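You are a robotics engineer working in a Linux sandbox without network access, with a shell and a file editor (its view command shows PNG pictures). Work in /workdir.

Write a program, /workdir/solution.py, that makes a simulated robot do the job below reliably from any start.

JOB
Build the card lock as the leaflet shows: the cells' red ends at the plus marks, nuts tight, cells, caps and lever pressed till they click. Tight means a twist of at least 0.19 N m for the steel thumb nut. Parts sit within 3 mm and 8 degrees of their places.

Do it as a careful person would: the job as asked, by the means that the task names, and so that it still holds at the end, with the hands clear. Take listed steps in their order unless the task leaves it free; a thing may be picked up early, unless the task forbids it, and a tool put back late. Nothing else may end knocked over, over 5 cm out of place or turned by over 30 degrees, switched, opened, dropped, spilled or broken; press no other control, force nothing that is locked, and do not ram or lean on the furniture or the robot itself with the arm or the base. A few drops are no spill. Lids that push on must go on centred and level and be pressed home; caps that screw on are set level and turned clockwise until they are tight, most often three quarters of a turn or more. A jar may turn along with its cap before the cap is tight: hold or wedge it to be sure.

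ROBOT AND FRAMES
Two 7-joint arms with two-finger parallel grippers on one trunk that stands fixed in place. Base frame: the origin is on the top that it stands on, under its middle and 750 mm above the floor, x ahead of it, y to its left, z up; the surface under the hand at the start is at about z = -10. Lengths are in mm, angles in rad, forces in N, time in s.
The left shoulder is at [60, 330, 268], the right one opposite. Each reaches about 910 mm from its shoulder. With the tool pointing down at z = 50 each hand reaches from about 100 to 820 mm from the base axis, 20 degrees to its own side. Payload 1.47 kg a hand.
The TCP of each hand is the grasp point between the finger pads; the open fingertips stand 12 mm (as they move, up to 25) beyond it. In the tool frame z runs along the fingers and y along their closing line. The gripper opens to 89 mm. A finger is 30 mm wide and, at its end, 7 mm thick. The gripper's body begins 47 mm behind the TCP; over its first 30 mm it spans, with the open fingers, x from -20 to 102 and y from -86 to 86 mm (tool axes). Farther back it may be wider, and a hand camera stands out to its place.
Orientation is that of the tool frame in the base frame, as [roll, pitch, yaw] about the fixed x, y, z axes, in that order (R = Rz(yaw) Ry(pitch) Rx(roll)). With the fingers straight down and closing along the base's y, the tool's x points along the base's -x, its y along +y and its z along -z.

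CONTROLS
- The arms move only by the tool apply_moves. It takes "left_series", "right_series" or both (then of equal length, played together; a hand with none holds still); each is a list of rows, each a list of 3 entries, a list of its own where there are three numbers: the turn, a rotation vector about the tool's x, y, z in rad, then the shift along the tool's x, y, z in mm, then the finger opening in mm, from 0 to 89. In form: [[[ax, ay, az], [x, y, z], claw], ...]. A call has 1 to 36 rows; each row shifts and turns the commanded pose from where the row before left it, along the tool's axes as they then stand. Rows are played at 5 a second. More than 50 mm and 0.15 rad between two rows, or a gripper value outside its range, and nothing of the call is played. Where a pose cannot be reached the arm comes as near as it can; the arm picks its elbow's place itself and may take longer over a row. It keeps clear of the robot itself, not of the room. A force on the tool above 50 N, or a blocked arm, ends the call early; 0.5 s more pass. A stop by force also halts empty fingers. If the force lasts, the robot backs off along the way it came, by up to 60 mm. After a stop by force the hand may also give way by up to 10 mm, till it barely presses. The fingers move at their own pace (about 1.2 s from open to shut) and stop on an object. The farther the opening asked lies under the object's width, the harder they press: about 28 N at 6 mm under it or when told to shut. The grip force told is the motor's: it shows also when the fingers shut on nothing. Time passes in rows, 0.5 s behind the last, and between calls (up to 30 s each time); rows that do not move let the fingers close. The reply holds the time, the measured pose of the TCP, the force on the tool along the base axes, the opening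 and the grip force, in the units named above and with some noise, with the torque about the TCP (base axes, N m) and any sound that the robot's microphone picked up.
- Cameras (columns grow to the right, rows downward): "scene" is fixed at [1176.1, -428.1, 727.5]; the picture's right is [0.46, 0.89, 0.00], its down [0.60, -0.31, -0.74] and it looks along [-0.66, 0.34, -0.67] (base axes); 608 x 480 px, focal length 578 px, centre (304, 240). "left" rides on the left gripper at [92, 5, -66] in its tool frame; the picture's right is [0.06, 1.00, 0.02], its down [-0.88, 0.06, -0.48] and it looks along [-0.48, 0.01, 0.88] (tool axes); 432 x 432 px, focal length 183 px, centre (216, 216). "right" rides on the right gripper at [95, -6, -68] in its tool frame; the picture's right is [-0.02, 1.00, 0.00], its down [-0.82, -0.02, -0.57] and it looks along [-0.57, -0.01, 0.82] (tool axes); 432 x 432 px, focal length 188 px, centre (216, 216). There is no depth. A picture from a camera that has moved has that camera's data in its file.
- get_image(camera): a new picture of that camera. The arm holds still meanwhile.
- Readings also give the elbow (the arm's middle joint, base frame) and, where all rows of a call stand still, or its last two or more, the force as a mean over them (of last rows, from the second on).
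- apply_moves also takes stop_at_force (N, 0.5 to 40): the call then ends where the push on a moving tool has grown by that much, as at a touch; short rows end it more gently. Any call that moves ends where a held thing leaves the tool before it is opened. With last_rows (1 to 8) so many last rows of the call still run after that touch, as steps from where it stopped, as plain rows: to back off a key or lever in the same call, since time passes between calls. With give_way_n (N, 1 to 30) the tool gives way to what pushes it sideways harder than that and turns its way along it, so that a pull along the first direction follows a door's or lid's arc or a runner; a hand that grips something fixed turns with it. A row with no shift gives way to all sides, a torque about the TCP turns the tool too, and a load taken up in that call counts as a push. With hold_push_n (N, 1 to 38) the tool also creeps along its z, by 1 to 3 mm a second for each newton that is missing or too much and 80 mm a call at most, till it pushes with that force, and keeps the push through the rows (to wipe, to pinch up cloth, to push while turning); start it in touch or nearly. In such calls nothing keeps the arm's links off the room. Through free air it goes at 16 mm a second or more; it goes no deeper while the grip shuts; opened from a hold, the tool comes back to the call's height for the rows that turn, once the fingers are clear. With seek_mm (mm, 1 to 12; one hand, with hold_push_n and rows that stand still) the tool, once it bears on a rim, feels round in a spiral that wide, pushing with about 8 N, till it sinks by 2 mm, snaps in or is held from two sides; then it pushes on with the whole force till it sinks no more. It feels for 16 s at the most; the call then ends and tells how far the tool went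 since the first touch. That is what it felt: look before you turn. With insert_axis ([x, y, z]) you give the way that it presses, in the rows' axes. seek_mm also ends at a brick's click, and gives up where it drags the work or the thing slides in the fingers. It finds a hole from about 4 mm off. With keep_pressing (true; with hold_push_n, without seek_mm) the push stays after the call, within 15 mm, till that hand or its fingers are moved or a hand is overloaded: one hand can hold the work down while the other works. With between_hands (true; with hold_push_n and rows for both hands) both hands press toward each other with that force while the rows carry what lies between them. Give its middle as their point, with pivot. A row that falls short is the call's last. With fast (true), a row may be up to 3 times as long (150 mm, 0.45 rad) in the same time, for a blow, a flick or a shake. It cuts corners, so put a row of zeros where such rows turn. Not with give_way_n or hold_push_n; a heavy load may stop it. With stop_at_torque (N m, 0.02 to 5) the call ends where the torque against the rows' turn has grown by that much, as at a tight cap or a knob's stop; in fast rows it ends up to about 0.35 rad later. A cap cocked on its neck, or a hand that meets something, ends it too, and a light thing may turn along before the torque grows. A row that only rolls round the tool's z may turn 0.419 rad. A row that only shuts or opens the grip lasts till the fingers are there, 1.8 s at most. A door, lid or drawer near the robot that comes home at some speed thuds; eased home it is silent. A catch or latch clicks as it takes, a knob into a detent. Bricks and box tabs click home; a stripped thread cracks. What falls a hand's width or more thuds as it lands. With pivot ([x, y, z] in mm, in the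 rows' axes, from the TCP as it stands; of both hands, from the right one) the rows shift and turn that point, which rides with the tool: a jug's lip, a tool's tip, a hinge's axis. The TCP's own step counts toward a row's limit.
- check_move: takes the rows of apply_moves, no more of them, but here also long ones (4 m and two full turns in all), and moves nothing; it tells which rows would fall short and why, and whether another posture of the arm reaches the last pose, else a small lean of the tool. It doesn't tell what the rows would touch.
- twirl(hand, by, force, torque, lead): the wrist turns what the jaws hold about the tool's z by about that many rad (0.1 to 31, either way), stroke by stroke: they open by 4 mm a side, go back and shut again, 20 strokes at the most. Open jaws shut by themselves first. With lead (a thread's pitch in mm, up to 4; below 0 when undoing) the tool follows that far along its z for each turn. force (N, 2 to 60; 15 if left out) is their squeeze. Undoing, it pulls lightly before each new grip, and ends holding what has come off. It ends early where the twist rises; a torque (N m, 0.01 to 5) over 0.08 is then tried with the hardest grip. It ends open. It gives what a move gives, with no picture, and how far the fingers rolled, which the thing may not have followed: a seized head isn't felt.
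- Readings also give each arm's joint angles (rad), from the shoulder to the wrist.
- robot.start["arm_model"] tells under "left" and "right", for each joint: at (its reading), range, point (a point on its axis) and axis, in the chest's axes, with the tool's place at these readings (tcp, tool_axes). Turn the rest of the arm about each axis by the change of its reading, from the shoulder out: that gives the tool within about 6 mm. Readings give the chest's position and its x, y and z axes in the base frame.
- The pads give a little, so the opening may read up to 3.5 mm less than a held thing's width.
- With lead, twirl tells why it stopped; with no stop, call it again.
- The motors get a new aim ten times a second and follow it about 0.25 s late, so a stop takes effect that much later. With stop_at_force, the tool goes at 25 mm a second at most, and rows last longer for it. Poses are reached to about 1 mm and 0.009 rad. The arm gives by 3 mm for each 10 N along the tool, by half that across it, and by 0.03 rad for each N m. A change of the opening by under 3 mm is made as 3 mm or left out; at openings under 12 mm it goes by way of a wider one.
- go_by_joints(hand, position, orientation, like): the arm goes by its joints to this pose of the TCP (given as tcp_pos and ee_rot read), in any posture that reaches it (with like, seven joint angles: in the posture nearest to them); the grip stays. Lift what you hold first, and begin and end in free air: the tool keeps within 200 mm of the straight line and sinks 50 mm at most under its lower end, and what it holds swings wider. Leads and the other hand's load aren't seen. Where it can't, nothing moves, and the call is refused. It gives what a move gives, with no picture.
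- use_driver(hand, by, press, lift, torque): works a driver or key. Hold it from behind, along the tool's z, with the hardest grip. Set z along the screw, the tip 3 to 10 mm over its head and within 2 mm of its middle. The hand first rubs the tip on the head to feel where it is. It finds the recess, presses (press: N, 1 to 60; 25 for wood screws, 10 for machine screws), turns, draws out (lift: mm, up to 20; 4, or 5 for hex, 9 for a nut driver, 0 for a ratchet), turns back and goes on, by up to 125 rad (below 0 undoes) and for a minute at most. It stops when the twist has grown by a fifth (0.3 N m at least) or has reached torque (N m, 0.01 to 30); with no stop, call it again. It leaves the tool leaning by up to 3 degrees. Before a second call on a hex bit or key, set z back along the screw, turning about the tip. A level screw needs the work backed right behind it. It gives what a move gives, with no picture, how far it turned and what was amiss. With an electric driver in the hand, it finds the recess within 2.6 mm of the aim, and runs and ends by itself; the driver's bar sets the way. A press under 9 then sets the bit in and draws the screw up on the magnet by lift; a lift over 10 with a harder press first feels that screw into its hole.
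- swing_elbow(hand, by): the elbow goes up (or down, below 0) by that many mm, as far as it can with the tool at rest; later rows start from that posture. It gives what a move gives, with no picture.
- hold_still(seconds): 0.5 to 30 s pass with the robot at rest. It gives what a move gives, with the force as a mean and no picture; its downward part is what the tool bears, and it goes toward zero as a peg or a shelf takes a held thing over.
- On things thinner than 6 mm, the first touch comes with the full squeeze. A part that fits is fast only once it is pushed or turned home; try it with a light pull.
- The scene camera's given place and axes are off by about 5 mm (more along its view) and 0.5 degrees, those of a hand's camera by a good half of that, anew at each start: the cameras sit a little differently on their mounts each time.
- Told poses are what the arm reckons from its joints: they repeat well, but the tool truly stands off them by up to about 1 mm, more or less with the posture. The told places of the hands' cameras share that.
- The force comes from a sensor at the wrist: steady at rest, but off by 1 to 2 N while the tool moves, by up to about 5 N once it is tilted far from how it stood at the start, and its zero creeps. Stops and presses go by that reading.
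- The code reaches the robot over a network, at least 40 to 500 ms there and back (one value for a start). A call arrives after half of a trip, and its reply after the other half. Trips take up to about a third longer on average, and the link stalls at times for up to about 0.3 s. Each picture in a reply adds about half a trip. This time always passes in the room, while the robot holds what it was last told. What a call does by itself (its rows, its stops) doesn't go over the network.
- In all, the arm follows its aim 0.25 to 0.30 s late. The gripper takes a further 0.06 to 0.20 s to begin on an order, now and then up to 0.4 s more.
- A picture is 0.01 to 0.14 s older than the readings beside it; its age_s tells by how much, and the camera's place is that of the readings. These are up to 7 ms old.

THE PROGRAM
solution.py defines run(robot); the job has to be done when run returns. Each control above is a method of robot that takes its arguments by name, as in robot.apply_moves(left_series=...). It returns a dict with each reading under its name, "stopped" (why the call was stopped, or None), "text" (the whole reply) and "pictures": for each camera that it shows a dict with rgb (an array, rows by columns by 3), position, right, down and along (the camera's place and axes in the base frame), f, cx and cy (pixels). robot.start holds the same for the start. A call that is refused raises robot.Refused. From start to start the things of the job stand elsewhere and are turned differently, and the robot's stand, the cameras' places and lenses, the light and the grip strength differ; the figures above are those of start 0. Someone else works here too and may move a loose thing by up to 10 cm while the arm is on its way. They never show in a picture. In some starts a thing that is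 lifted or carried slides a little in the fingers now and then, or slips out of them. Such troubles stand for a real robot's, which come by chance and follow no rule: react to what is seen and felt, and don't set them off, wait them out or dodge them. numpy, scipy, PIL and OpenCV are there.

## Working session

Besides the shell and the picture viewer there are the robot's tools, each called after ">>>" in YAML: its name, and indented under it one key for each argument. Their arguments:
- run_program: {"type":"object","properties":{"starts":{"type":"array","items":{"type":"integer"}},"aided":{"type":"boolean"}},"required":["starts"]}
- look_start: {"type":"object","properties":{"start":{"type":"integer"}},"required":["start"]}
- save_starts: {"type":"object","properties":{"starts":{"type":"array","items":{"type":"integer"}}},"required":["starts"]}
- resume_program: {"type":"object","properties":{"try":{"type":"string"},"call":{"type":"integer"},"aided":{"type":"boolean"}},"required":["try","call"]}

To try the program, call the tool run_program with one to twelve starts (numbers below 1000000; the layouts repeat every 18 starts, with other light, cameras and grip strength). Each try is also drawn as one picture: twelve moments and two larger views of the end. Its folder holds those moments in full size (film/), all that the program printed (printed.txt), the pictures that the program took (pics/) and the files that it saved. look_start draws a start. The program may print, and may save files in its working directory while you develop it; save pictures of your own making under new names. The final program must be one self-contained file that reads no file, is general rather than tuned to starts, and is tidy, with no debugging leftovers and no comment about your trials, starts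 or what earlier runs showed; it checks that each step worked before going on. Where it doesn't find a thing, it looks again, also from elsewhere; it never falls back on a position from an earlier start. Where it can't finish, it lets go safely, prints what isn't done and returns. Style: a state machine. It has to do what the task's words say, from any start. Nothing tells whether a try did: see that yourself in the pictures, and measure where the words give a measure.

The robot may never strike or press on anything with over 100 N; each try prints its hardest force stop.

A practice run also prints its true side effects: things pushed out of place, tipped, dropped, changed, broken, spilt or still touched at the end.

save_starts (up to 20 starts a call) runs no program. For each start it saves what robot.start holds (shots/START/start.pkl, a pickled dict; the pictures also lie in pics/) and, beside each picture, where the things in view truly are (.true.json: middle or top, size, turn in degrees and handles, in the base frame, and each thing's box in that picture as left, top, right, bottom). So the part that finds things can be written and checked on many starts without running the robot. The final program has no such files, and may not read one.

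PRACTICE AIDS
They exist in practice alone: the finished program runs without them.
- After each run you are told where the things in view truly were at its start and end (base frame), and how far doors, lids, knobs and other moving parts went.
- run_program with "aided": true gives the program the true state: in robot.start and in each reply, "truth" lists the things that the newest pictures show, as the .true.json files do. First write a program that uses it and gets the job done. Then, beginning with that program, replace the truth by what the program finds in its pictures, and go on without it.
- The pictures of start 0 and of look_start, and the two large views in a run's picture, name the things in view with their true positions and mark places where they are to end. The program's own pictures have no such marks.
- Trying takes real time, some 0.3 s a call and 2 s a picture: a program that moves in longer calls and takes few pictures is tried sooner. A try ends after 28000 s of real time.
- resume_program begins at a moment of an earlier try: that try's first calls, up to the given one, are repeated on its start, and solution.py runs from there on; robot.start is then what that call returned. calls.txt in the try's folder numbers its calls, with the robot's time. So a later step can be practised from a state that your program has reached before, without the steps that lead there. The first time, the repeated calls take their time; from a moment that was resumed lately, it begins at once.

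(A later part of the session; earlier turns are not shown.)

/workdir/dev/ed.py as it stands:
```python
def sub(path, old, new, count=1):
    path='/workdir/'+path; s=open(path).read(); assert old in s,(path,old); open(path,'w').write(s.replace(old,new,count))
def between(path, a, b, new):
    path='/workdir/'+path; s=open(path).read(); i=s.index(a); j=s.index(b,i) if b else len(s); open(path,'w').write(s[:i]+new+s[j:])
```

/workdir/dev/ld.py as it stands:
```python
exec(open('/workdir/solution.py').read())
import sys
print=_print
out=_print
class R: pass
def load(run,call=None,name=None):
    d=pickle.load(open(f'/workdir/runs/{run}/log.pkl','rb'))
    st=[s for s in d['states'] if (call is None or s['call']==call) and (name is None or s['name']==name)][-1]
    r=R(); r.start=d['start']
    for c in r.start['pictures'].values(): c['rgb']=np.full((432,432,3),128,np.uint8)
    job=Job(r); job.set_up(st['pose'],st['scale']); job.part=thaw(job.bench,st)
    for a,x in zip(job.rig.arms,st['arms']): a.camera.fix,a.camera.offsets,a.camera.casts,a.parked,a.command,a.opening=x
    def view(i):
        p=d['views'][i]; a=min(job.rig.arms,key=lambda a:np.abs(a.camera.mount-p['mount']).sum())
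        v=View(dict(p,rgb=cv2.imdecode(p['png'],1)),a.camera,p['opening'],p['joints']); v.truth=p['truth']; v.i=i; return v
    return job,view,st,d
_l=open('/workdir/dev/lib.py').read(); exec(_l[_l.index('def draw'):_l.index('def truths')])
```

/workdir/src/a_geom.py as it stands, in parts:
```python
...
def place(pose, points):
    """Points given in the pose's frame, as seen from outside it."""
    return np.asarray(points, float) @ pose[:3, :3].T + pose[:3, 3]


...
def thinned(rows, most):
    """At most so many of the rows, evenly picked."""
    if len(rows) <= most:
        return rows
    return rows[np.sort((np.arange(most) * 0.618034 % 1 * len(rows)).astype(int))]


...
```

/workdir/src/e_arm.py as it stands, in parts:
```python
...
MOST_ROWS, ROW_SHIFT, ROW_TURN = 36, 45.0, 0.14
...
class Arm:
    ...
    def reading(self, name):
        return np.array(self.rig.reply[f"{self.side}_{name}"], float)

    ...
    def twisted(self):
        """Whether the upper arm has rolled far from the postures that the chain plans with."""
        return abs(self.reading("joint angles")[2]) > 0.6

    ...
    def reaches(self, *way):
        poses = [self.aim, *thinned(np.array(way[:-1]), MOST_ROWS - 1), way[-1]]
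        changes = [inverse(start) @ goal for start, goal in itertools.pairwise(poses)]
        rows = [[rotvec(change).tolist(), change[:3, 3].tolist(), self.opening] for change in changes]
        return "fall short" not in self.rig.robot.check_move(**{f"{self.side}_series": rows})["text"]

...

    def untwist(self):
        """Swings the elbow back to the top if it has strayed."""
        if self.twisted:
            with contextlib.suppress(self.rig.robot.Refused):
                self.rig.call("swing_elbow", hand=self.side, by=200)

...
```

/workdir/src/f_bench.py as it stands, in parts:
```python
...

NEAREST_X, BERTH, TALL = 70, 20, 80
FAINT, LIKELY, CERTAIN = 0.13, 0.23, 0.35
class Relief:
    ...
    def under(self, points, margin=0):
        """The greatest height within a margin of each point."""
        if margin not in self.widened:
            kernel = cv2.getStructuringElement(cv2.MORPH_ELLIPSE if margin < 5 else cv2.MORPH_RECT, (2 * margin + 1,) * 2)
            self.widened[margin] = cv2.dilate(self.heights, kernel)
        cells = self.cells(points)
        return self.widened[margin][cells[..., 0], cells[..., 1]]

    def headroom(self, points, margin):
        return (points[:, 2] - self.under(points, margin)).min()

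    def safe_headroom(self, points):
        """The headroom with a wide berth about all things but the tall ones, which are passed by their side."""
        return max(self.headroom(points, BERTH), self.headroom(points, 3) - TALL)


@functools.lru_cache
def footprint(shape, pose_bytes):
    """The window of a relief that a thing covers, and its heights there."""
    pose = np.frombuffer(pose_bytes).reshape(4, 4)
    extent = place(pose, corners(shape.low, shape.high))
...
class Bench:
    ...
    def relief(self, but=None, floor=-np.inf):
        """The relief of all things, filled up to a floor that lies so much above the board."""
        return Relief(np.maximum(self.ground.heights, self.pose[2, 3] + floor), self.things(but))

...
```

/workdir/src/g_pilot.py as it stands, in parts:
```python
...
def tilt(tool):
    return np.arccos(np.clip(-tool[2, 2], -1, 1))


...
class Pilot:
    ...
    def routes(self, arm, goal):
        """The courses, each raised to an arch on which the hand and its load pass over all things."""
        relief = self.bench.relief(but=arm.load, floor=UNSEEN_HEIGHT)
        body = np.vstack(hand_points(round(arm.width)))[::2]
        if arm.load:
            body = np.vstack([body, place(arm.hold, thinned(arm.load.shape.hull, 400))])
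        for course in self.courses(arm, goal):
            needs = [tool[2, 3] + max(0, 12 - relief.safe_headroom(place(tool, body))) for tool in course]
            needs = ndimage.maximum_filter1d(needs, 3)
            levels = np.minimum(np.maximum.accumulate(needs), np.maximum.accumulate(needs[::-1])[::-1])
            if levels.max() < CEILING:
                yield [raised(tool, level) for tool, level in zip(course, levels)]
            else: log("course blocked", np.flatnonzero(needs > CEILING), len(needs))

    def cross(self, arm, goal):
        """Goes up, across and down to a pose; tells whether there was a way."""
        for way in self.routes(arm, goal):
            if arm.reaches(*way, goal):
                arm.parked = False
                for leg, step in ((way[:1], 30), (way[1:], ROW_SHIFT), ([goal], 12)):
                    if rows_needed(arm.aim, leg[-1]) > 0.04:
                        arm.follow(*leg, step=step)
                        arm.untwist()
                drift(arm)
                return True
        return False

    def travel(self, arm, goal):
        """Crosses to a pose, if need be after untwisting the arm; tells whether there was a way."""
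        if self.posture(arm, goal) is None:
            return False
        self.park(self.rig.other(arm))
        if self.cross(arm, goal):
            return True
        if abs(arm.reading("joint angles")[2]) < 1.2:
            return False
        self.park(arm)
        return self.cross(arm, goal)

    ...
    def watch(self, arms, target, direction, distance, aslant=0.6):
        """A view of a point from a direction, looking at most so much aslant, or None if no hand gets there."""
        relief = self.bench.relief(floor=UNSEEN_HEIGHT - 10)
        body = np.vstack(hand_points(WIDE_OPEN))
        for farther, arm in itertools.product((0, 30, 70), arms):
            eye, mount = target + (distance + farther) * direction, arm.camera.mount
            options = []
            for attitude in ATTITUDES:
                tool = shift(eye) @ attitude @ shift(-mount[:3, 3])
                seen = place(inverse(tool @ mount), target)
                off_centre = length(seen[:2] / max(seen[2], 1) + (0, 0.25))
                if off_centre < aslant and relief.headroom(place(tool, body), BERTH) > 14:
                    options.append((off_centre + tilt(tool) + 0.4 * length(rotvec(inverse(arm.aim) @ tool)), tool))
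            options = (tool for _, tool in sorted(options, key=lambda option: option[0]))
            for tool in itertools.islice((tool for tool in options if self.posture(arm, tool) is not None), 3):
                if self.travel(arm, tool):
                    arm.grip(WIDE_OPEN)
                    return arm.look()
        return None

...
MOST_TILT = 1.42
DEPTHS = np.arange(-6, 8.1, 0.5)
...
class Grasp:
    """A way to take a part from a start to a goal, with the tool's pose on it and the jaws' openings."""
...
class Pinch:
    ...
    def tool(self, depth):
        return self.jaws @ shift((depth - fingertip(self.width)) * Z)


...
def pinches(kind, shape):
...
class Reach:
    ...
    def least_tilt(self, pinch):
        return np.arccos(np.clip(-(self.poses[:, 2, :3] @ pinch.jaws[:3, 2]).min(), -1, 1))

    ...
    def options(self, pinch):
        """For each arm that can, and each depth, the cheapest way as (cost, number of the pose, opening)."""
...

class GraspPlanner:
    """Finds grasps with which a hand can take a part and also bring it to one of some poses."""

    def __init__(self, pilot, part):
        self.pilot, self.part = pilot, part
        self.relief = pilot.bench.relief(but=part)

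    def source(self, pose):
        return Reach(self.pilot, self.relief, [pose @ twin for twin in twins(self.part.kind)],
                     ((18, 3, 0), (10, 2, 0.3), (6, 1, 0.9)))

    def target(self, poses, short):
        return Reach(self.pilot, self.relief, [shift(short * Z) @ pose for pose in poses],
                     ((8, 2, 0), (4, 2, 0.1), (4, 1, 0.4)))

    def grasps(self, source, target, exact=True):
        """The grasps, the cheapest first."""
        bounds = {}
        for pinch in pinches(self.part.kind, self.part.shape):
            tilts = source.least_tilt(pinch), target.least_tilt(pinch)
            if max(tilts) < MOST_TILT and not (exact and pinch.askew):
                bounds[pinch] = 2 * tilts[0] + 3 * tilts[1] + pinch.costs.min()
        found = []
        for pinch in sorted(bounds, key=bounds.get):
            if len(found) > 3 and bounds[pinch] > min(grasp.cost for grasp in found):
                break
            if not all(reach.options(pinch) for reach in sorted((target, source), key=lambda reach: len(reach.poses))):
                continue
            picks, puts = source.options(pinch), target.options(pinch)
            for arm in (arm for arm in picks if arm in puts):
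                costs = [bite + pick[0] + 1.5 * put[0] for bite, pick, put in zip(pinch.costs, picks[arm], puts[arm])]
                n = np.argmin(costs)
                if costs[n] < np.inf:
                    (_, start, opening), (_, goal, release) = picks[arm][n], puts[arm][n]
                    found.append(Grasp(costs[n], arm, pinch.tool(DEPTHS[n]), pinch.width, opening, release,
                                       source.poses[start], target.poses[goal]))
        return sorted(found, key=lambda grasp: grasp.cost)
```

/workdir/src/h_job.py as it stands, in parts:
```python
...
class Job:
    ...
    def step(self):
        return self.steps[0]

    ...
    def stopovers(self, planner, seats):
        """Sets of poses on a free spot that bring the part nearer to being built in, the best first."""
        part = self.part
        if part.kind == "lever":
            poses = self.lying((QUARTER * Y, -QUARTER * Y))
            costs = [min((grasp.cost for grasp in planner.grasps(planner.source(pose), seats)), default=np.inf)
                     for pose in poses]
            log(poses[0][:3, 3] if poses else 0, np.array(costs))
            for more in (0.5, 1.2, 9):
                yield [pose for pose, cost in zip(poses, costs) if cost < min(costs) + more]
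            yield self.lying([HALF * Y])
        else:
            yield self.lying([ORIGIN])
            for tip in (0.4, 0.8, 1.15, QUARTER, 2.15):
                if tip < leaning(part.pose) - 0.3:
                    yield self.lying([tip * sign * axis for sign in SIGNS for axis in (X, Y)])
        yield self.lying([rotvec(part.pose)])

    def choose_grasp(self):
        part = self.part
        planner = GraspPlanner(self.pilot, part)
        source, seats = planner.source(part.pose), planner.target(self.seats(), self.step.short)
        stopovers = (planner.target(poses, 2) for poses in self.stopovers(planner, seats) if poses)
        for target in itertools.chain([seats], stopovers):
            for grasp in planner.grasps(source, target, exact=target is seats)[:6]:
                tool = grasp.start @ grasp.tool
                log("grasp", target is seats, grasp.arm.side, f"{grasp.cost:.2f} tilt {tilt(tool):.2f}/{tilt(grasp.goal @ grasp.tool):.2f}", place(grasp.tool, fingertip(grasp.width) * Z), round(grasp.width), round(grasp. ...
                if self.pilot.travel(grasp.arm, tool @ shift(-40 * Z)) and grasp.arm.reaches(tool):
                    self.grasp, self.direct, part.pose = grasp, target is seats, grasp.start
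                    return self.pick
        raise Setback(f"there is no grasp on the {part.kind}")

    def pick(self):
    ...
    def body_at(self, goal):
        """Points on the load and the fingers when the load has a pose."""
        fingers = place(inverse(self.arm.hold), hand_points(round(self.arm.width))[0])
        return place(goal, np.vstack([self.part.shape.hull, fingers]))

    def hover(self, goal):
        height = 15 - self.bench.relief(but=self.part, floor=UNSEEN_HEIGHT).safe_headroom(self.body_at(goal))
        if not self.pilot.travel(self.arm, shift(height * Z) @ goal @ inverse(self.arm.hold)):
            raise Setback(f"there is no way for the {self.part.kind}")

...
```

```bash
cd /workdir && sed "s/? meet the robot's body/B/g; s/?(1 is at the shoulder)/J/g" runs/023_start8/printed.txt | head -17
```

```text
(60, -330) 0.3 30 0 176B 128O 158O 134O 128O 158B 260J
(60, -330) 0.3 140 0 170O 134O 146O 140O 170O 146O 260J
(60, -330) 0.3 140 0.3 158O 128O 128B 116B 158O 128B 260J
(60, -330) 0.3 30 0.3 146B 122B 134B 128B 122B 134B 260J
(60, -330) 0.3 30 0.6 110B 116B 128B 122B 122B 128B 260J
(60, -330) 0.3 140 0.6 128O 110B 116B 110B 128O 116B 260J
(60, -330) 0.8 30 0 170B 158O 158O 158O 158O 158O 158O
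(60, -330) 0.8 140 0 212O 170O 170O 176O 182O 170O 260J
(60, -330) 0.8 140 0.3 200O 146O 170O 140O 164O 170O 218J
(60, -330) 0.8 30 0.3 140B 110B 128B 122B 122B 128B 224J
(60, -330) 0.8 30 0.6 104B 110B 122B 122B 122B 164J 164J
(60, -330) 0.8 140 0.6 164O 128O 152O 116O 134O 164J 164J
(60, 330) 0 30 0 182B 176B 176B 176B 194J 260J 260J
(60, 330) 0 140 0 164B 122B 152B 116B 122B 260J 260J
(60, 330) 0 140 0.3 146B 116B 128B 110B 110B 260J 260J
(60, 330) 0 30 0.3 146B 122B 134B 128B 122B 260J 260J
(60, 330) 0 30 0.6 110B 122B 134B 122B 122B 260J 260J
```

```bash
cd /workdir && cat > /tmp/e.py <<'E'
exec(open('/workdir/dev/ed.py').read())
B='src/f_bench.py'
sub(B,'NEAREST_X, BERTH, TALL = 70, 20, 80','NEAREST_X, BERTH, TALL = 70, 20, 150')
sub(B,'''        """The greatest height within a margin of each point."""
        if margin not in self.widened:
            kernel = cv2.getStructuringElement(cv2.MORPH_ELLIPSE if margin < 5 else cv2.MORPH_RECT, (2 * margin + 1,) * 2)
            self.widened[margin] = cv2.dilate(self.heights, kernel)
''','''        """The greatest height within a margin of each point. Tall things, which cannot be passed over, get less."""
        if margin not in self.widened:
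            narrow = cv2.getStructuringElement(cv2.MORPH_ELLIPSE, (2 * min(margin, 4) + 1,) * 2)
            self.widened[margin] = cv2.dilate(self.heights, narrow)
            if margin > 4:
                low = np.where(self.heights < TALL, self.heights, self.heights.min())
                self.widened[margin] = np.maximum(self.widened[margin], cv2.dilate(low, np.ones((2 * margin + 1,) * 2)))
''')
between(B,'\n    def safe_headroom','\n\n@functools.lru_cache\ndef footprint','')
P='src/g_pilot.py'
sub(P,'relief.safe_headroom(place(tool, body))','relief.headroom(place(tool, body), BERTH)')
sub(P,'''        if abs(arm.reading("joint angles")[2]) < 1.2:
            return False''','''        if not arm.twisted:
            return False''')
J='src/h_job.py'
sub(J,'.safe_headroom(self.body_at(goal))','.headroom(self.body_at(goal), BERTH)')
A='src/e_arm.py'
sub(A,'[2]) > 0.6','[2]) > 1')
sub(A,'''    def untwist(self):
        """Swings the elbow back to the top if it has strayed."""
        if self.twisted:''','''    def raise_elbow(self):
        """Swings the elbow back to the top if it has strayed."""
        if abs(np.sin(self.reading("joint angles")[1:3]).prod()) > 0.25:''')
sub(P,'arm.untwist()','arm.raise_elbow()')
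sub(A,'''        poses = [self.aim, *thinned(np.array(way[:-1]), MOST_ROWS - 1), way[-1]]
''','''        numbers = np.linspace(0, len(way) - 2, min(len(way), MOST_ROWS) - 1).round().astype(int)
        poses = [self.aim, *[way[n] for n in numbers], way[-1]]
''')
between(P,'class GraspPlanner:','    def source','''class GraspPlanner:
    """Finds grasps with which a hand can take a part and also bring it to one of some poses.

    Its whim is a random cost, so that what has failed is not chosen over and over.
    """

    def __init__(self, pilot, part, whim):
        self.pilot, self.part, self.whim = pilot, part, whim
        self.relief = pilot.bench.relief(but=part)

''')
between(P,'    def grasps(self, source',None,'''    def grasps(self, source, target, exact=True):
        """The grasps, the cheapest first."""
        dice, bounds, found = np.random.default_rng(self.whim), [], []
        for pinch in pinches(self.part.kind, self.part.shape):
            tilts, whim = (source.least_tilt(pinch), target.least_tilt(pinch)), self.whim * dice.random()
            if max(tilts) < MOST_TILT and not (exact and pinch.askew):
                bounds.append((2 * tilts[0] + 3 * tilts[1] + pinch.costs.min() + whim, whim, pinch))
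        for bound, whim, pinch in sorted(bounds, key=lambda each: each[0]):
            while found and found[0].cost <= bound:
                yield found.pop(0)
            if not all(reach.options(pinch) for reach in sorted((target, source), key=lambda reach: len(reach.poses))):
                continue
            picks, puts = source.options(pinch), target.options(pinch)
            for arm in (arm for arm in picks if arm in puts):
                costs = [bite + pick[0] + 1.5 * put[0] for bite, pick, put in zip(pinch.costs, picks[arm], puts[arm])]
                n = np.argmin(costs)
                if costs[n] < np.inf:
                    (_, start, opening), (_, goal, release) = picks[arm][n], puts[arm][n]
                    grasp = Grasp(costs[n] + whim, arm, pinch.tool(DEPTHS[n]), pinch.width, opening, release,
                                  source.poses[start], target.poses[goal])
                    bisect.insort(found, grasp, key=lambda each: each.cost)
        yield from found

''')
sub(J,'''            costs = [min((grasp.cost for grasp in planner.grasps(planner.source(pose), seats)), default=np.inf)
                     for pose in poses]''','''            costs = [next((grasp.cost for grasp in planner.grasps(planner.source(pose), seats)), np.inf) for pose in poses]''')
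sub(J,'GraspPlanner(self.pilot, part)','GraspPlanner(self.pilot, part, self.setbacks)')
sub(J,'in planner.grasps(source, target, exact=target is seats)[:6]:','in itertools.islice(planner.grasps(source, target, exact=target is seats), 12):')
E
python /tmp/e.py && python mk.py && export OMP_NUM_THREADS=1 && cat > /tmp/t.py <<'E'
exec(open('/workdir/dev/ld.py').read())
job,view,st,d=load('022_start8',1236,'choose_grasp')
pl=GraspPlanner(job.pilot,job.part,0); t=time.time()
src,seats=pl.source(job.part.pose),pl.target(job.seats(),job.step.short)
print(list(pl.grasps(src,seats)))
for poses in job.stopovers(pl,seats):
    print(len(poses),time.time()-t)
    for g in itertools.islice(pl.grasps(src,pl.target(poses,2),False),3):
        print(g.cost,g.arm.side,tilt(g.start@g.tool))
    break
E
python /tmp/t.py
```

```text
[]
    [275.07  48.5   17.17] [6.42  inf 5.68 5.68 5.72 5.78 5.43 5.38 6.12 6.93 7.03 6.64 6.28 6.42 7.28 6.95 6.42 6.32 6.62 6.4  6.34 6.22 6.22 6.24]
6 11.715562343597412
```

```bash
cd /workdir && export OMP_NUM_THREADS=1 && sed -i '$d' /tmp/t.py && python /tmp/t.py
```

```text
[]
    [275.07  48.5   17.17] [6.42  inf 5.68 5.68 5.72 5.78 5.43 5.38 6.12 6.93 7.03 6.64 6.28 6.42 7.28 6.95 6.42 6.32 6.62 6.4  6.34 6.22 6.22 6.24]
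6 11.658519506454468
17 11.688544988632202
3.1809829393481355 left 0.3289084986733676
3.2302204297430475 left 0.3580512792183012
3.345920282443968 left 0.34109413053226645
23 14.636882305145264
3.1809829393481355 left 0.3289084986733676
3.2302204297430475 left 0.3580512792183012
3.345920282443968 left 0.34109413053226645
12 18.116145133972168
5.48042777942015 left 0.9670614064693684
5.8727165601181035 left 0.8115994505470191
6.473770512059691 right 0.9670614064693684
12 18.768118143081665
3.05002348562253 left 0.34109413053226645
3.228107000358324 left 0.3580512792183012
3.3351475880752144 left 0.3897813519867626
```

>>> run_program:
  starts: [0,1,2,3,4,5,11,13]
  aided: true

```text
start 0: the program ran to its end; ended at 2716 s after 1529 calls; force stops 0; side effects: none; picture: runs/024_start0/film.png
truly, at the start (base frame, mm): spring cassette middle [290.0, -158.0, 10.0], turned 70.0 degrees; square spindle middle [859.0, 107.0, 28.0], turned -176.0 degrees; clutch motor middle [502.0, 132.0, 13.0], turned 29.0 degrees; reader circuit middle [829.0, 37.0, 10.0], turned 35.0 degrees; bronze lock cover middle [618.0, -135.0, 17.0], turned 155.0 degrees; lock cell middle [268.0, 76.0, 9.0], turned 11.0 degrees; lock cell middle [337.0, 106.0, 9.0], turned 180.0 degrees; lock cell middle [274.0, 43.0, 9.0], turned -177.0 degrees; lock cell middle [357.0, 47.0, 9.0], turned -177.0 degrees; steel thumb nut middle [306.0, -28.0, 10.0], turned -69.0 degrees; steel thumb nut middle [363.0, -18.0, 10.0], turned -21.0 degrees; round reader cap middle [632.0, 140.0, 9.0], turned 72.0 degrees; green signal lens middle [384.0, -151.0, 9.0], turned -6.0 degrees; door lever middle [862.0, -80.0, 13.0], turned -55.0 degrees; lock chassis middle [568.0,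 45.0, 40.0], turned 3.0 degrees; card lock leaflet middle [581.0, 300.0, 120.0], turned 3.0 degrees
truly, at the end (base frame, mm): square spindle middle [667.0, 50.0, 60.0], turned -177.0 degrees; bronze lock cover middle [569.0, 45.0, 46.0], turned 3.0 degrees; steel thumb nut middle [697.0, 52.0, 68.0], turned 168.0 degrees; steel thumb nut middle [440.0, 38.0, 68.0], turned 10.0 degrees; round reader cap middle [588.0, 46.0, 65.0], turned 76.0 degrees; green signal lens middle [549.0, 44.0, 65.0], turned -47.0 degrees; door lever middle [668.0, 1.0, 79.0], turned 1.0 degrees
[1088] Setback: the lever does not go into its seat.
[1184] Setback: the lever is not where it was seen.
[1364] Setback: the lever is not where it was seen.
[1529] Not done: lever.
[1529] END left 1 t 2715.8

start 1: the program ran to its end; ended at 1922 s after 992 calls; force stops 0; side effects: none; picture: runs/024_start1/film.png
truly, at the start (base frame, mm): spring cassette middle [330.0, -177.0, 19.0], turned -117.0 degrees; square spindle middle [487.0, -261.0, 37.0], turned -93.0 degrees; clutch motor middle [516.0, -65.0, 22.0], turned 135.0 degrees; reader circuit middle [434.0, -283.0, 19.0], turned 44.0 degrees; bronze lock cover middle [221.0, 34.0, 26.0], turned 103.0 degrees; lock cell middle [456.0, 340.0, 18.0], turned 106.0 degrees; lock cell middle [478.0, 246.0, 18.0], turned -94.0 degrees; lock cell middle [416.0, 338.0, 18.0], turned 90.0 degrees; lock cell middle [417.0, 254.0, 18.0], turned 90.0 degrees; steel thumb nut middle [342.0, 381.0, 18.0], turned -88.0 degrees; steel thumb nut middle [367.0, 227.0, 18.0], turned -68.0 degrees; round reader cap middle [179.0, 308.0, 9.0], turned 121.0 degrees; green signal lens middle [256.0, 356.0, 18.0],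 turned 152.0 degrees; door lever middle [194.0, -189.0, 20.0], turned 177.0 degrees; lock chassis middle [405.0, 40.0, 49.0], turned -90.0 degrees; card lock board middle [361.0, 39.0, 18.0], turned -90.0 degrees
truly, at the end (base frame, mm): bronze lock cover middle [406.0, 39.0, 56.0], turned -90.0 degrees; steel thumb nut middle [407.0, -90.0, 78.0], turned -131.0 degrees; green signal lens middle [406.0, 59.0, 75.0], turned -93.0 degrees; door lever middle [359.0, -65.0, 93.0], turned -84.0 degrees
[992] The lock is built.
[992] END left 0 t 1921.7

start 2: the program ran to its end; ended at 2638 s after 1569 calls; force stops 0; side effects: lk board was pushed out of place; picture: runs/024_start2/film.png
truly, at the start (base frame, mm): spring cassette middle [483.0, -30.0, 19.0], turned -83.0 degrees; square spindle middle [456.0, -380.0, 37.0], turned -83.0 degrees; clutch motor middle [492.0, -227.0, 22.0], turned 48.0 degrees; reader circuit middle [500.0, -334.0, 19.0], turned 55.0 degrees; bronze lock cover middle [287.0, -112.0, 26.0], turned 87.0 degrees; lock cell middle [432.0, 194.0, 18.0], turned 82.0 degrees; lock cell middle [445.0, 97.0, 18.0], turned -79.0 degrees; lock cell middle [380.0, 176.0, 18.0], turned 94.0 degrees; lock cell middle [378.0, 105.0, 18.0], turned 75.0 degrees; steel thumb nut middle [301.0, 179.0, 19.0], turned 150.0 degrees; steel thumb nut middle [323.0, 128.0, 19.0], turned -171.0 degrees; round reader cap middle [203.0, 222.0, 18.0], turned 157.0 degrees; green signal lens middle [152.0, 70.0, 6.0], turned 135.0 degrees; door lever middle [187.0, -342.0, 17.0], turned -116.0 degrees; lock chassis middle [401.0, -107.0, 49.0], turned -87.0 degrees; card lock leaflet middle [656.0, -34.0, 132.0], turned -87.0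 degrees
truly, at the end (base frame, mm): square spindle middle [528.0, -209.0, 69.0], turned -71.0 degrees; bronze lock cover middle [495.0, -117.0, 55.0], turned -70.0 degrees; steel thumb nut middle [538.0, -237.0, 77.0], turned 48.0 degrees; steel thumb nut middle [452.0, 4.0, 77.0], turned 69.0 degrees; round reader cap middle [501.0, -135.0, 74.0], turned -137.0 degrees; green signal lens middle [488.0, -98.0, 74.0], turned 155.0 degrees; door lever middle [462.0, -196.0, 53.0], turned -2.0 degrees
[902] Setback: the lever is not where it was seen.
[1030] Setback: the lever is not where it was seen.
[1148] Setback: the lever is not where it was seen.
[1236] Setback: the lever is not where it was seen.
[1449] Setback: the lever is not where it was seen.
[1566] Setback: the fingers missed the lever.
[1569] Not done: lever.
[1569] END left 1 t 2637.6

start 3: the program ran to its end; ended at 2186 s after 1301 calls; force stops 0; side effects: none; picture: runs/024_start3/film.png
truly, at the start (base frame, mm): spring cassette middle [347.0, -194.0, 17.0], turned -82.0 degrees; square spindle middle [500.0, -287.0, 35.0], turned 109.0 degrees; clutch motor middle [515.0, 113.0, 20.0], turned 158.0 degrees; reader circuit middle [558.0, -369.0, 6.0], turned -110.0 degrees; bronze lock cover middle [167.0, -45.0, 13.0], turned -89.0 degrees; lock cell middle [485.0, 252.0, 16.0], turned 91.0 degrees; lock cell middle [446.0, 178.0, 16.0], turned -88.0 degrees; lock cell middle [408.0, 263.0, 16.0], turned -89.0 degrees; lock cell middle [412.0, 182.0, 16.0], turned 93.0 degrees; steel thumb nut middle [320.0, 336.0, 6.0], turned 91.0 degrees; steel thumb nut middle [334.0, 148.0, 17.0], turned -152.0 degrees; round reader cap middle [163.0, 277.0, 5.0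], turned -157.0 degrees; green signal lens middle [184.0, 187.0, 5.0], turned 66.0 degrees; door lever middle [237.0, -268.0, 19.0], turned 175.0 degrees; lock chassis middle [410.0, -24.0, 47.0], turned -87.0 degrees; card lock board middle [367.0, -26.0, 17.0], turned -87.0 degrees
truly, at the end (base frame, mm): square spindle middle [413.0, -122.0, 66.0], turned -86.0 degrees; reader circuit middle [407.0, -45.0, 53.0], turned 94.0 degrees; bronze lock cover middle [407.0, -27.0, 53.0], turned -86.0 degrees; steel thumb nut middle [309.0, 341.0, 10.0], turned -132.0 degrees; steel thumb nut middle [398.0, 99.0, 74.0], turned 97.0 degrees; round reader cap middle [134.0, 226.0, 5.0], turned -156.0 degrees; green signal lens middle [184.0, 187.0, 5.0], turned 66.0 degrees; door lever middle [236.0, -272.0, 19.0], turned 175.0 degrees
[723] Setback: the right hand did not arrive: stopped in row 1 (right hand): the held thing left the tool; the commanded pose is now the measured one.
[805] Setback: the nut is not where it was seen.
[948] Setback: the right hand did not arrive: stopped in row 4 (right hand): the held thing left the tool; the commanded pose is now the measured one.
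[1058] Setback: there is no grasp on the nut.
[1165] Setback: there is no grasp on the nut.
[1297] Setback: there is no grasp on the nut.
[1301] Not done: nut, cap, lens, lever.
[1301] END left 4 t 2186.3

start 4: the program ran to its end; ended at 1810 s after 1227 calls; force stops 0; side effects: none; picture: runs/024_start4/film.png
truly, at the start (base frame, mm): spring cassette middle [431.0, -81.0, 16.0], turned 93.0 degrees; square spindle middle [415.0, -212.0, 33.0], turned -101.0 degrees; clutch motor middle [448.0, 61.0, 19.0], turned -32.0 degrees; reader circuit middle [338.0, -270.0, 12.0], turned -22.0 degrees; bronze lock cover middle [221.0, 32.0, 23.0], turned 93.0 degrees; lock cell middle [439.0, 346.0, 15.0], turned 88.0 degrees; lock cell middle [418.0, 266.0, 15.0], turned -108.0 degrees; lock cell middle [367.0, 343.0, 15.0], turned 92.0 degrees; lock cell middle [381.0, 268.0, 15.0], turned 88.0 degrees; steel thumb nut middle [340.0, 405.0, 7.0], turned 81.0 degrees; steel thumb nut middle [322.0, 271.0, 16.0], turned 89.0 degrees; round reader cap middle [198.0, 370.0, 15.0], turned 127.0 degrees; green signal lens middle [113.0, 207.0, 4.0], turned -166.0 degrees; door lever middle [140.0, -218.0, 14.0], turned -136.0 degrees; lock chassis middle [363.0, 69.0, 45.0], turned -92.0 degrees; card lock leaflet middle [611.0, 50.0, 127.0], turned -93.0 degrees
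truly, at the end (base frame, mm): spring cassette middle [360.0, -24.0, 47.0], turned -2.0 degrees; square spindle middle [415.0, -212.0, 33.0], turned -101.0 degrees; clutch motor middle [362.0, 11.0, 49.0], turned -92.0 degrees; reader circuit middle [362.0, 50.0, 51.0], turned -92.0 degrees; bronze lock cover middle [221.0, 32.0, 23.0], turned 93.0 degrees; lock cell middle [378.0, 158.0, 48.0], turned -92.0 degrees; lock cell middle [352.0, 107.0, 48.0], turned -92.0 degrees; lock cell middle [353.0, 159.0, 48.0], turned -91.0 degrees; lock cell middle [377.0, 106.0, 48.0], turned -91.0 degrees; steel thumb nut middle [340.0, 405.0, 7.0], turned 81.0 degrees; steel thumb nut middle [322.0, 271.0, 16.0], turned 89.0 degrees; round reader cap middle [198.0, 370.0, 15.0], turned 127.0 degrees; green signal lens middle [113.0, 207.0, 4.0], turned -166.0 degrees; door lever middle [140.0, -218.0, 14.0], turned -136.0 degrees
[441] Setback: no spindle is seen.
[579] Setback: the spindle is not where it was seen.
[736] Setback: the spindle is not where it was seen.
[905] Setback: the spindle is not where it was seen.
[1062] Setback: the spindle is not where it was seen.
[1222] Setback: the spindle is not where it was seen.
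[1227] Not done: spindle, cover, nut, nut, cap, lens, lever.
[1227] END left 7 t 1809.6

start 5: the program ran to its end; ended at 2111 s after 908 calls; force stops 0; side effects: none; picture: runs/024_start5/film.png
truly, at the start (base frame, mm): spring cassette middle [282.0, 307.0, 17.0], turned 89.0 degrees; square spindle middle [407.0, -229.0, 33.0], turned 92.0 degrees; clutch motor middle [458.0, -28.0, 19.0], turned -110.0 degrees; reader circuit middle [331.0, -294.0, 12.0], turned 95.0 degrees; bronze lock cover middle [124.0, 83.0, 12.0], turned -102.0 degrees; lock cell middle [457.0, 336.0, 16.0], turned 80.0 degrees; lock cell middle [453.0, 254.0, 16.0], turned -95.0 degrees; lock cell middle [400.0, 334.0, 16.0], turned 81.0 degrees; lock cell middle [396.0, 247.0, 16.0], turned 89.0 degrees; steel thumb nut middle [345.0, 324.0, 16.0], turned 107.0 degrees; steel thumb nut middle [349.0, 261.0, 16.0], turned 2.0 degrees; round reader cap middle [459.0, 60.0, 16.0], turned 77.0 degrees; green signal lens middle [167.0, 287.0, 5.0], turned 112.0 degrees; door lever middle [256.0, -208.0, 19.0], turned -175.0 degrees; card lock leaflet middle [617.0, -15.0, 127.0], turned -95.0 degrees; lock chassis middle [379.0, 47.0, 45.0], turned -91.0 degrees
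truly, at the end (base frame, mm): bronze lock cover middle [379.0, 49.0, 51.0], turned -91.0 degrees; steel thumb nut middle [382.0, 170.0, 72.0], turned 100.0 degrees; steel thumb nut middle [376.0, -74.0, 72.0], turned 110.0 degrees; round reader cap middle [379.0, 30.0, 69.0], turned 79.0 degrees; green signal lens middle [380.0, 67.0, 69.0], turned 131.0 degrees; door lever middle [332.0, -43.0, 86.0], turned -92.0 degrees
[908] The lock is built.
[908] END left 0 t 2111.2

start 11: the program ran to its end; ended at 1806 s after 909 calls; force stops 0; side effects: none; picture: runs/024_start11/film.png
truly, at the start (base frame, mm): spring cassette middle [194.0, 423.0, 11.0], turned -109.0 degrees; square spindle middle [450.0, -199.0, 29.0], turned -1.0 degrees; clutch motor middle [349.0, -89.0, 14.0], turned 171.0 degrees; reader circuit middle [425.0, -224.0, 11.0], turned -81.0 degrees; bronze lock cover middle [235.0, 93.0, 18.0], turned 96.0 degrees; lock cell middle [419.0, 407.0, 10.0], turned 96.0 degrees; lock cell middle [428.0, 324.0, 10.0], turned -84.0 degrees; lock cell middle [341.0, 393.0, 10.0], turned -88.0 degrees; lock cell middle [371.0, 334.0, 10.0], turned 92.0 degrees; steel thumb nut middle [269.0, 456.0, -1.0], turned 124.0 degrees; steel thumb nut middle [280.0, 278.0, 11.0], turned 67.0 degrees; round reader cap middle [472.0, 153.0, 10.0], turned 136.0 degrees; green signal lens middle [149.0, 202.0, -1.0], turned 155.0 degrees; door lever middle [200.0, -144.0, 13.0], turned -179.0 degrees; lock chassis middle [377.0, 107.0, 41.0], turned -84.0 degrees; card lock board middle [333.0, 103.0, 11.0], turned -84.0 degrees
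truly, at the end (base frame, mm): bronze lock cover middle [378.0, 107.0, 48.0], turned -84.0 degrees; steel thumb nut middle [390.0, -20.0, 70.0], turned 140.0 degrees; steel thumb nut middle [365.0, 235.0, 70.0], turned -158.0 degrees; round reader cap middle [380.0, 88.0, 66.0], turned 6.0 degrees; green signal lens middle [376.0, 127.0, 66.0], turned 90.0 degrees; door lever middle [343.0, -2.0, 85.0], turned -75.0 degrees
[909] The lock is built.
[909] END left 0 t 1805.5

start 13: the program ran to its end; ended at 2149 s after 1288 calls; force stops 0; side effects: none; picture: runs/024_start13/film.png
truly, at the start (base frame, mm): spring cassette middle [492.0, -235.0, 18.0], turned -3.0 degrees; square spindle middle [468.0, -311.0, 34.0], turned -28.0 degrees; clutch motor middle [489.0, -79.0, 20.0], turned 95.0 degrees; reader circuit middle [373.0, -357.0, 13.0], turned -135.0 degrees; bronze lock cover middle [188.0, -163.0, 19.0], turned -93.0 degrees; lock cell middle [485.0, 259.0, 17.0], turned 79.0 degrees; lock cell middle [452.0, 195.0, 17.0], turned -87.0 degrees; lock cell middle [395.0, 248.0, 17.0], turned 97.0 degrees; lock cell middle [413.0, 188.0, 17.0], turned -84.0 degrees; steel thumb nut middle [359.0, 324.0, 10.0], turned 39.0 degrees; steel thumb nut middle [363.0, 203.0, 17.0], turned 29.0 degrees; round reader cap middle [296.0, 347.0, 6.0], turned 57.0 degrees; green signal lens middle [283.0, 149.0, 17.0], turned 114.0 degrees; door lever middle [288.0, -269.0, 20.0], turned 154.0 degrees; lock chassis middle [408.0, -11.0, 46.0], turned -88.0 degrees; card lock board middle [366.0, -13.0, 17.0], turned -88.0 degrees
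truly, at the end (base frame, mm): square spindle middle [409.0, -107.0, 65.0], turned 5.0 degrees; bronze lock cover middle [401.0, -13.0, 52.0], turned -85.0 degrees; steel thumb nut middle [359.0, 324.0, 10.0], turned 39.0 degrees; round reader cap middle [296.0, 347.0, 6.0], turned 57.0 degrees; green signal lens middle [278.0, 146.0, 17.0], turned 114.0 degrees; door lever middle [288.0, -272.0, 20.0], turned 155.0 degrees
[684] Setback: the nut is not where it was seen.
[789] Setback: the fingers missed the nut.
[916] Setback: the fingers missed the nut.
[1061] Setback: the right hand did not arrive: stopped in row 4 (right hand): the held thing left the tool; the commanded pose is now the measured one.
[1170] Setback: the fingers missed the nut.
[1284] Setback: there is no grasp on the nut.
[1288] Not done: nut, cap, lens, lever.
[1288] END left 4 t 2148.5
```

```bash
cd /workdir && ls && wc -l src/*.py dev/*.py && ls tries 2>/dev/null | tail; cat mk.py
```

```text
ba.py
crops.py
dev
mk.py
mont.py
ortho0.py
pics
runs
shots
show.sh
solution.py
src
start0
tab.py
v
   113 src/a_geom.py
   146 src/b_solid.py
   141 src/c_kit.py
   335 src/d_sight.py
   228 src/e_arm.py
   323 src/f_bench.py
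   315 src/g_pilot.py
   505 src/h_job.py
    97 dev/base0.py
     4 dev/ed.py
    27 dev/fitch.py
    36 dev/fitp.py
    17 dev/ld.py
    40 dev/lib.py
     8 dev/moves.py
     3 dev/peek.py
    21 dev/probe.py
     6 dev/stats.py
    41 dev/t1.py
    37 dev/t2.py
    41 dev/t3.py
    24 dev/t4.py
   105 dev/tail.py
    12 dev/tcam.py
    13 dev/tch.py
    15 dev/tfail.py
    20 dev/tg2.py
    17 dev/tgrasp.py
    54 dev/tjoint.py
    28 dev/tlever.py
    16 dev/tsearch.py
     5 dev/tsm.py
    13 dev/tsteel.py
    68 dev/vis0.py
  2874 total
# usage: mk.py [stop=EXPR] [resume=RUN:CALL]
import sys,glob,pickle,zlib,base64
s=''.join(open(f).read() for f in sorted(glob.glob('/workdir/src/*.py')))+open('/workdir/dev/tail.py').read()
for a in sys.argv[1:]:
    k,v=a.split('=',1)
    if k=='stop': s+=f'STOP=lambda job,name: {v}\n'
    if k=='add': s+=open(v).read()
    if k=='resume':
        r,c=v.split(':'); d=pickle.load(open(f'/workdir/runs/{r}/log.pkl','rb')); st=[x for x in d['states'] if x['call']==int(c) and x['name']=='locate'][0]
        s+=f'RESUME={base64.b64encode(zlib.compress(pickle.dumps((d["start"],st))))!r}\n'
open('/workdir/solution.py','w').write(s); compile(s,'s','exec')
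```

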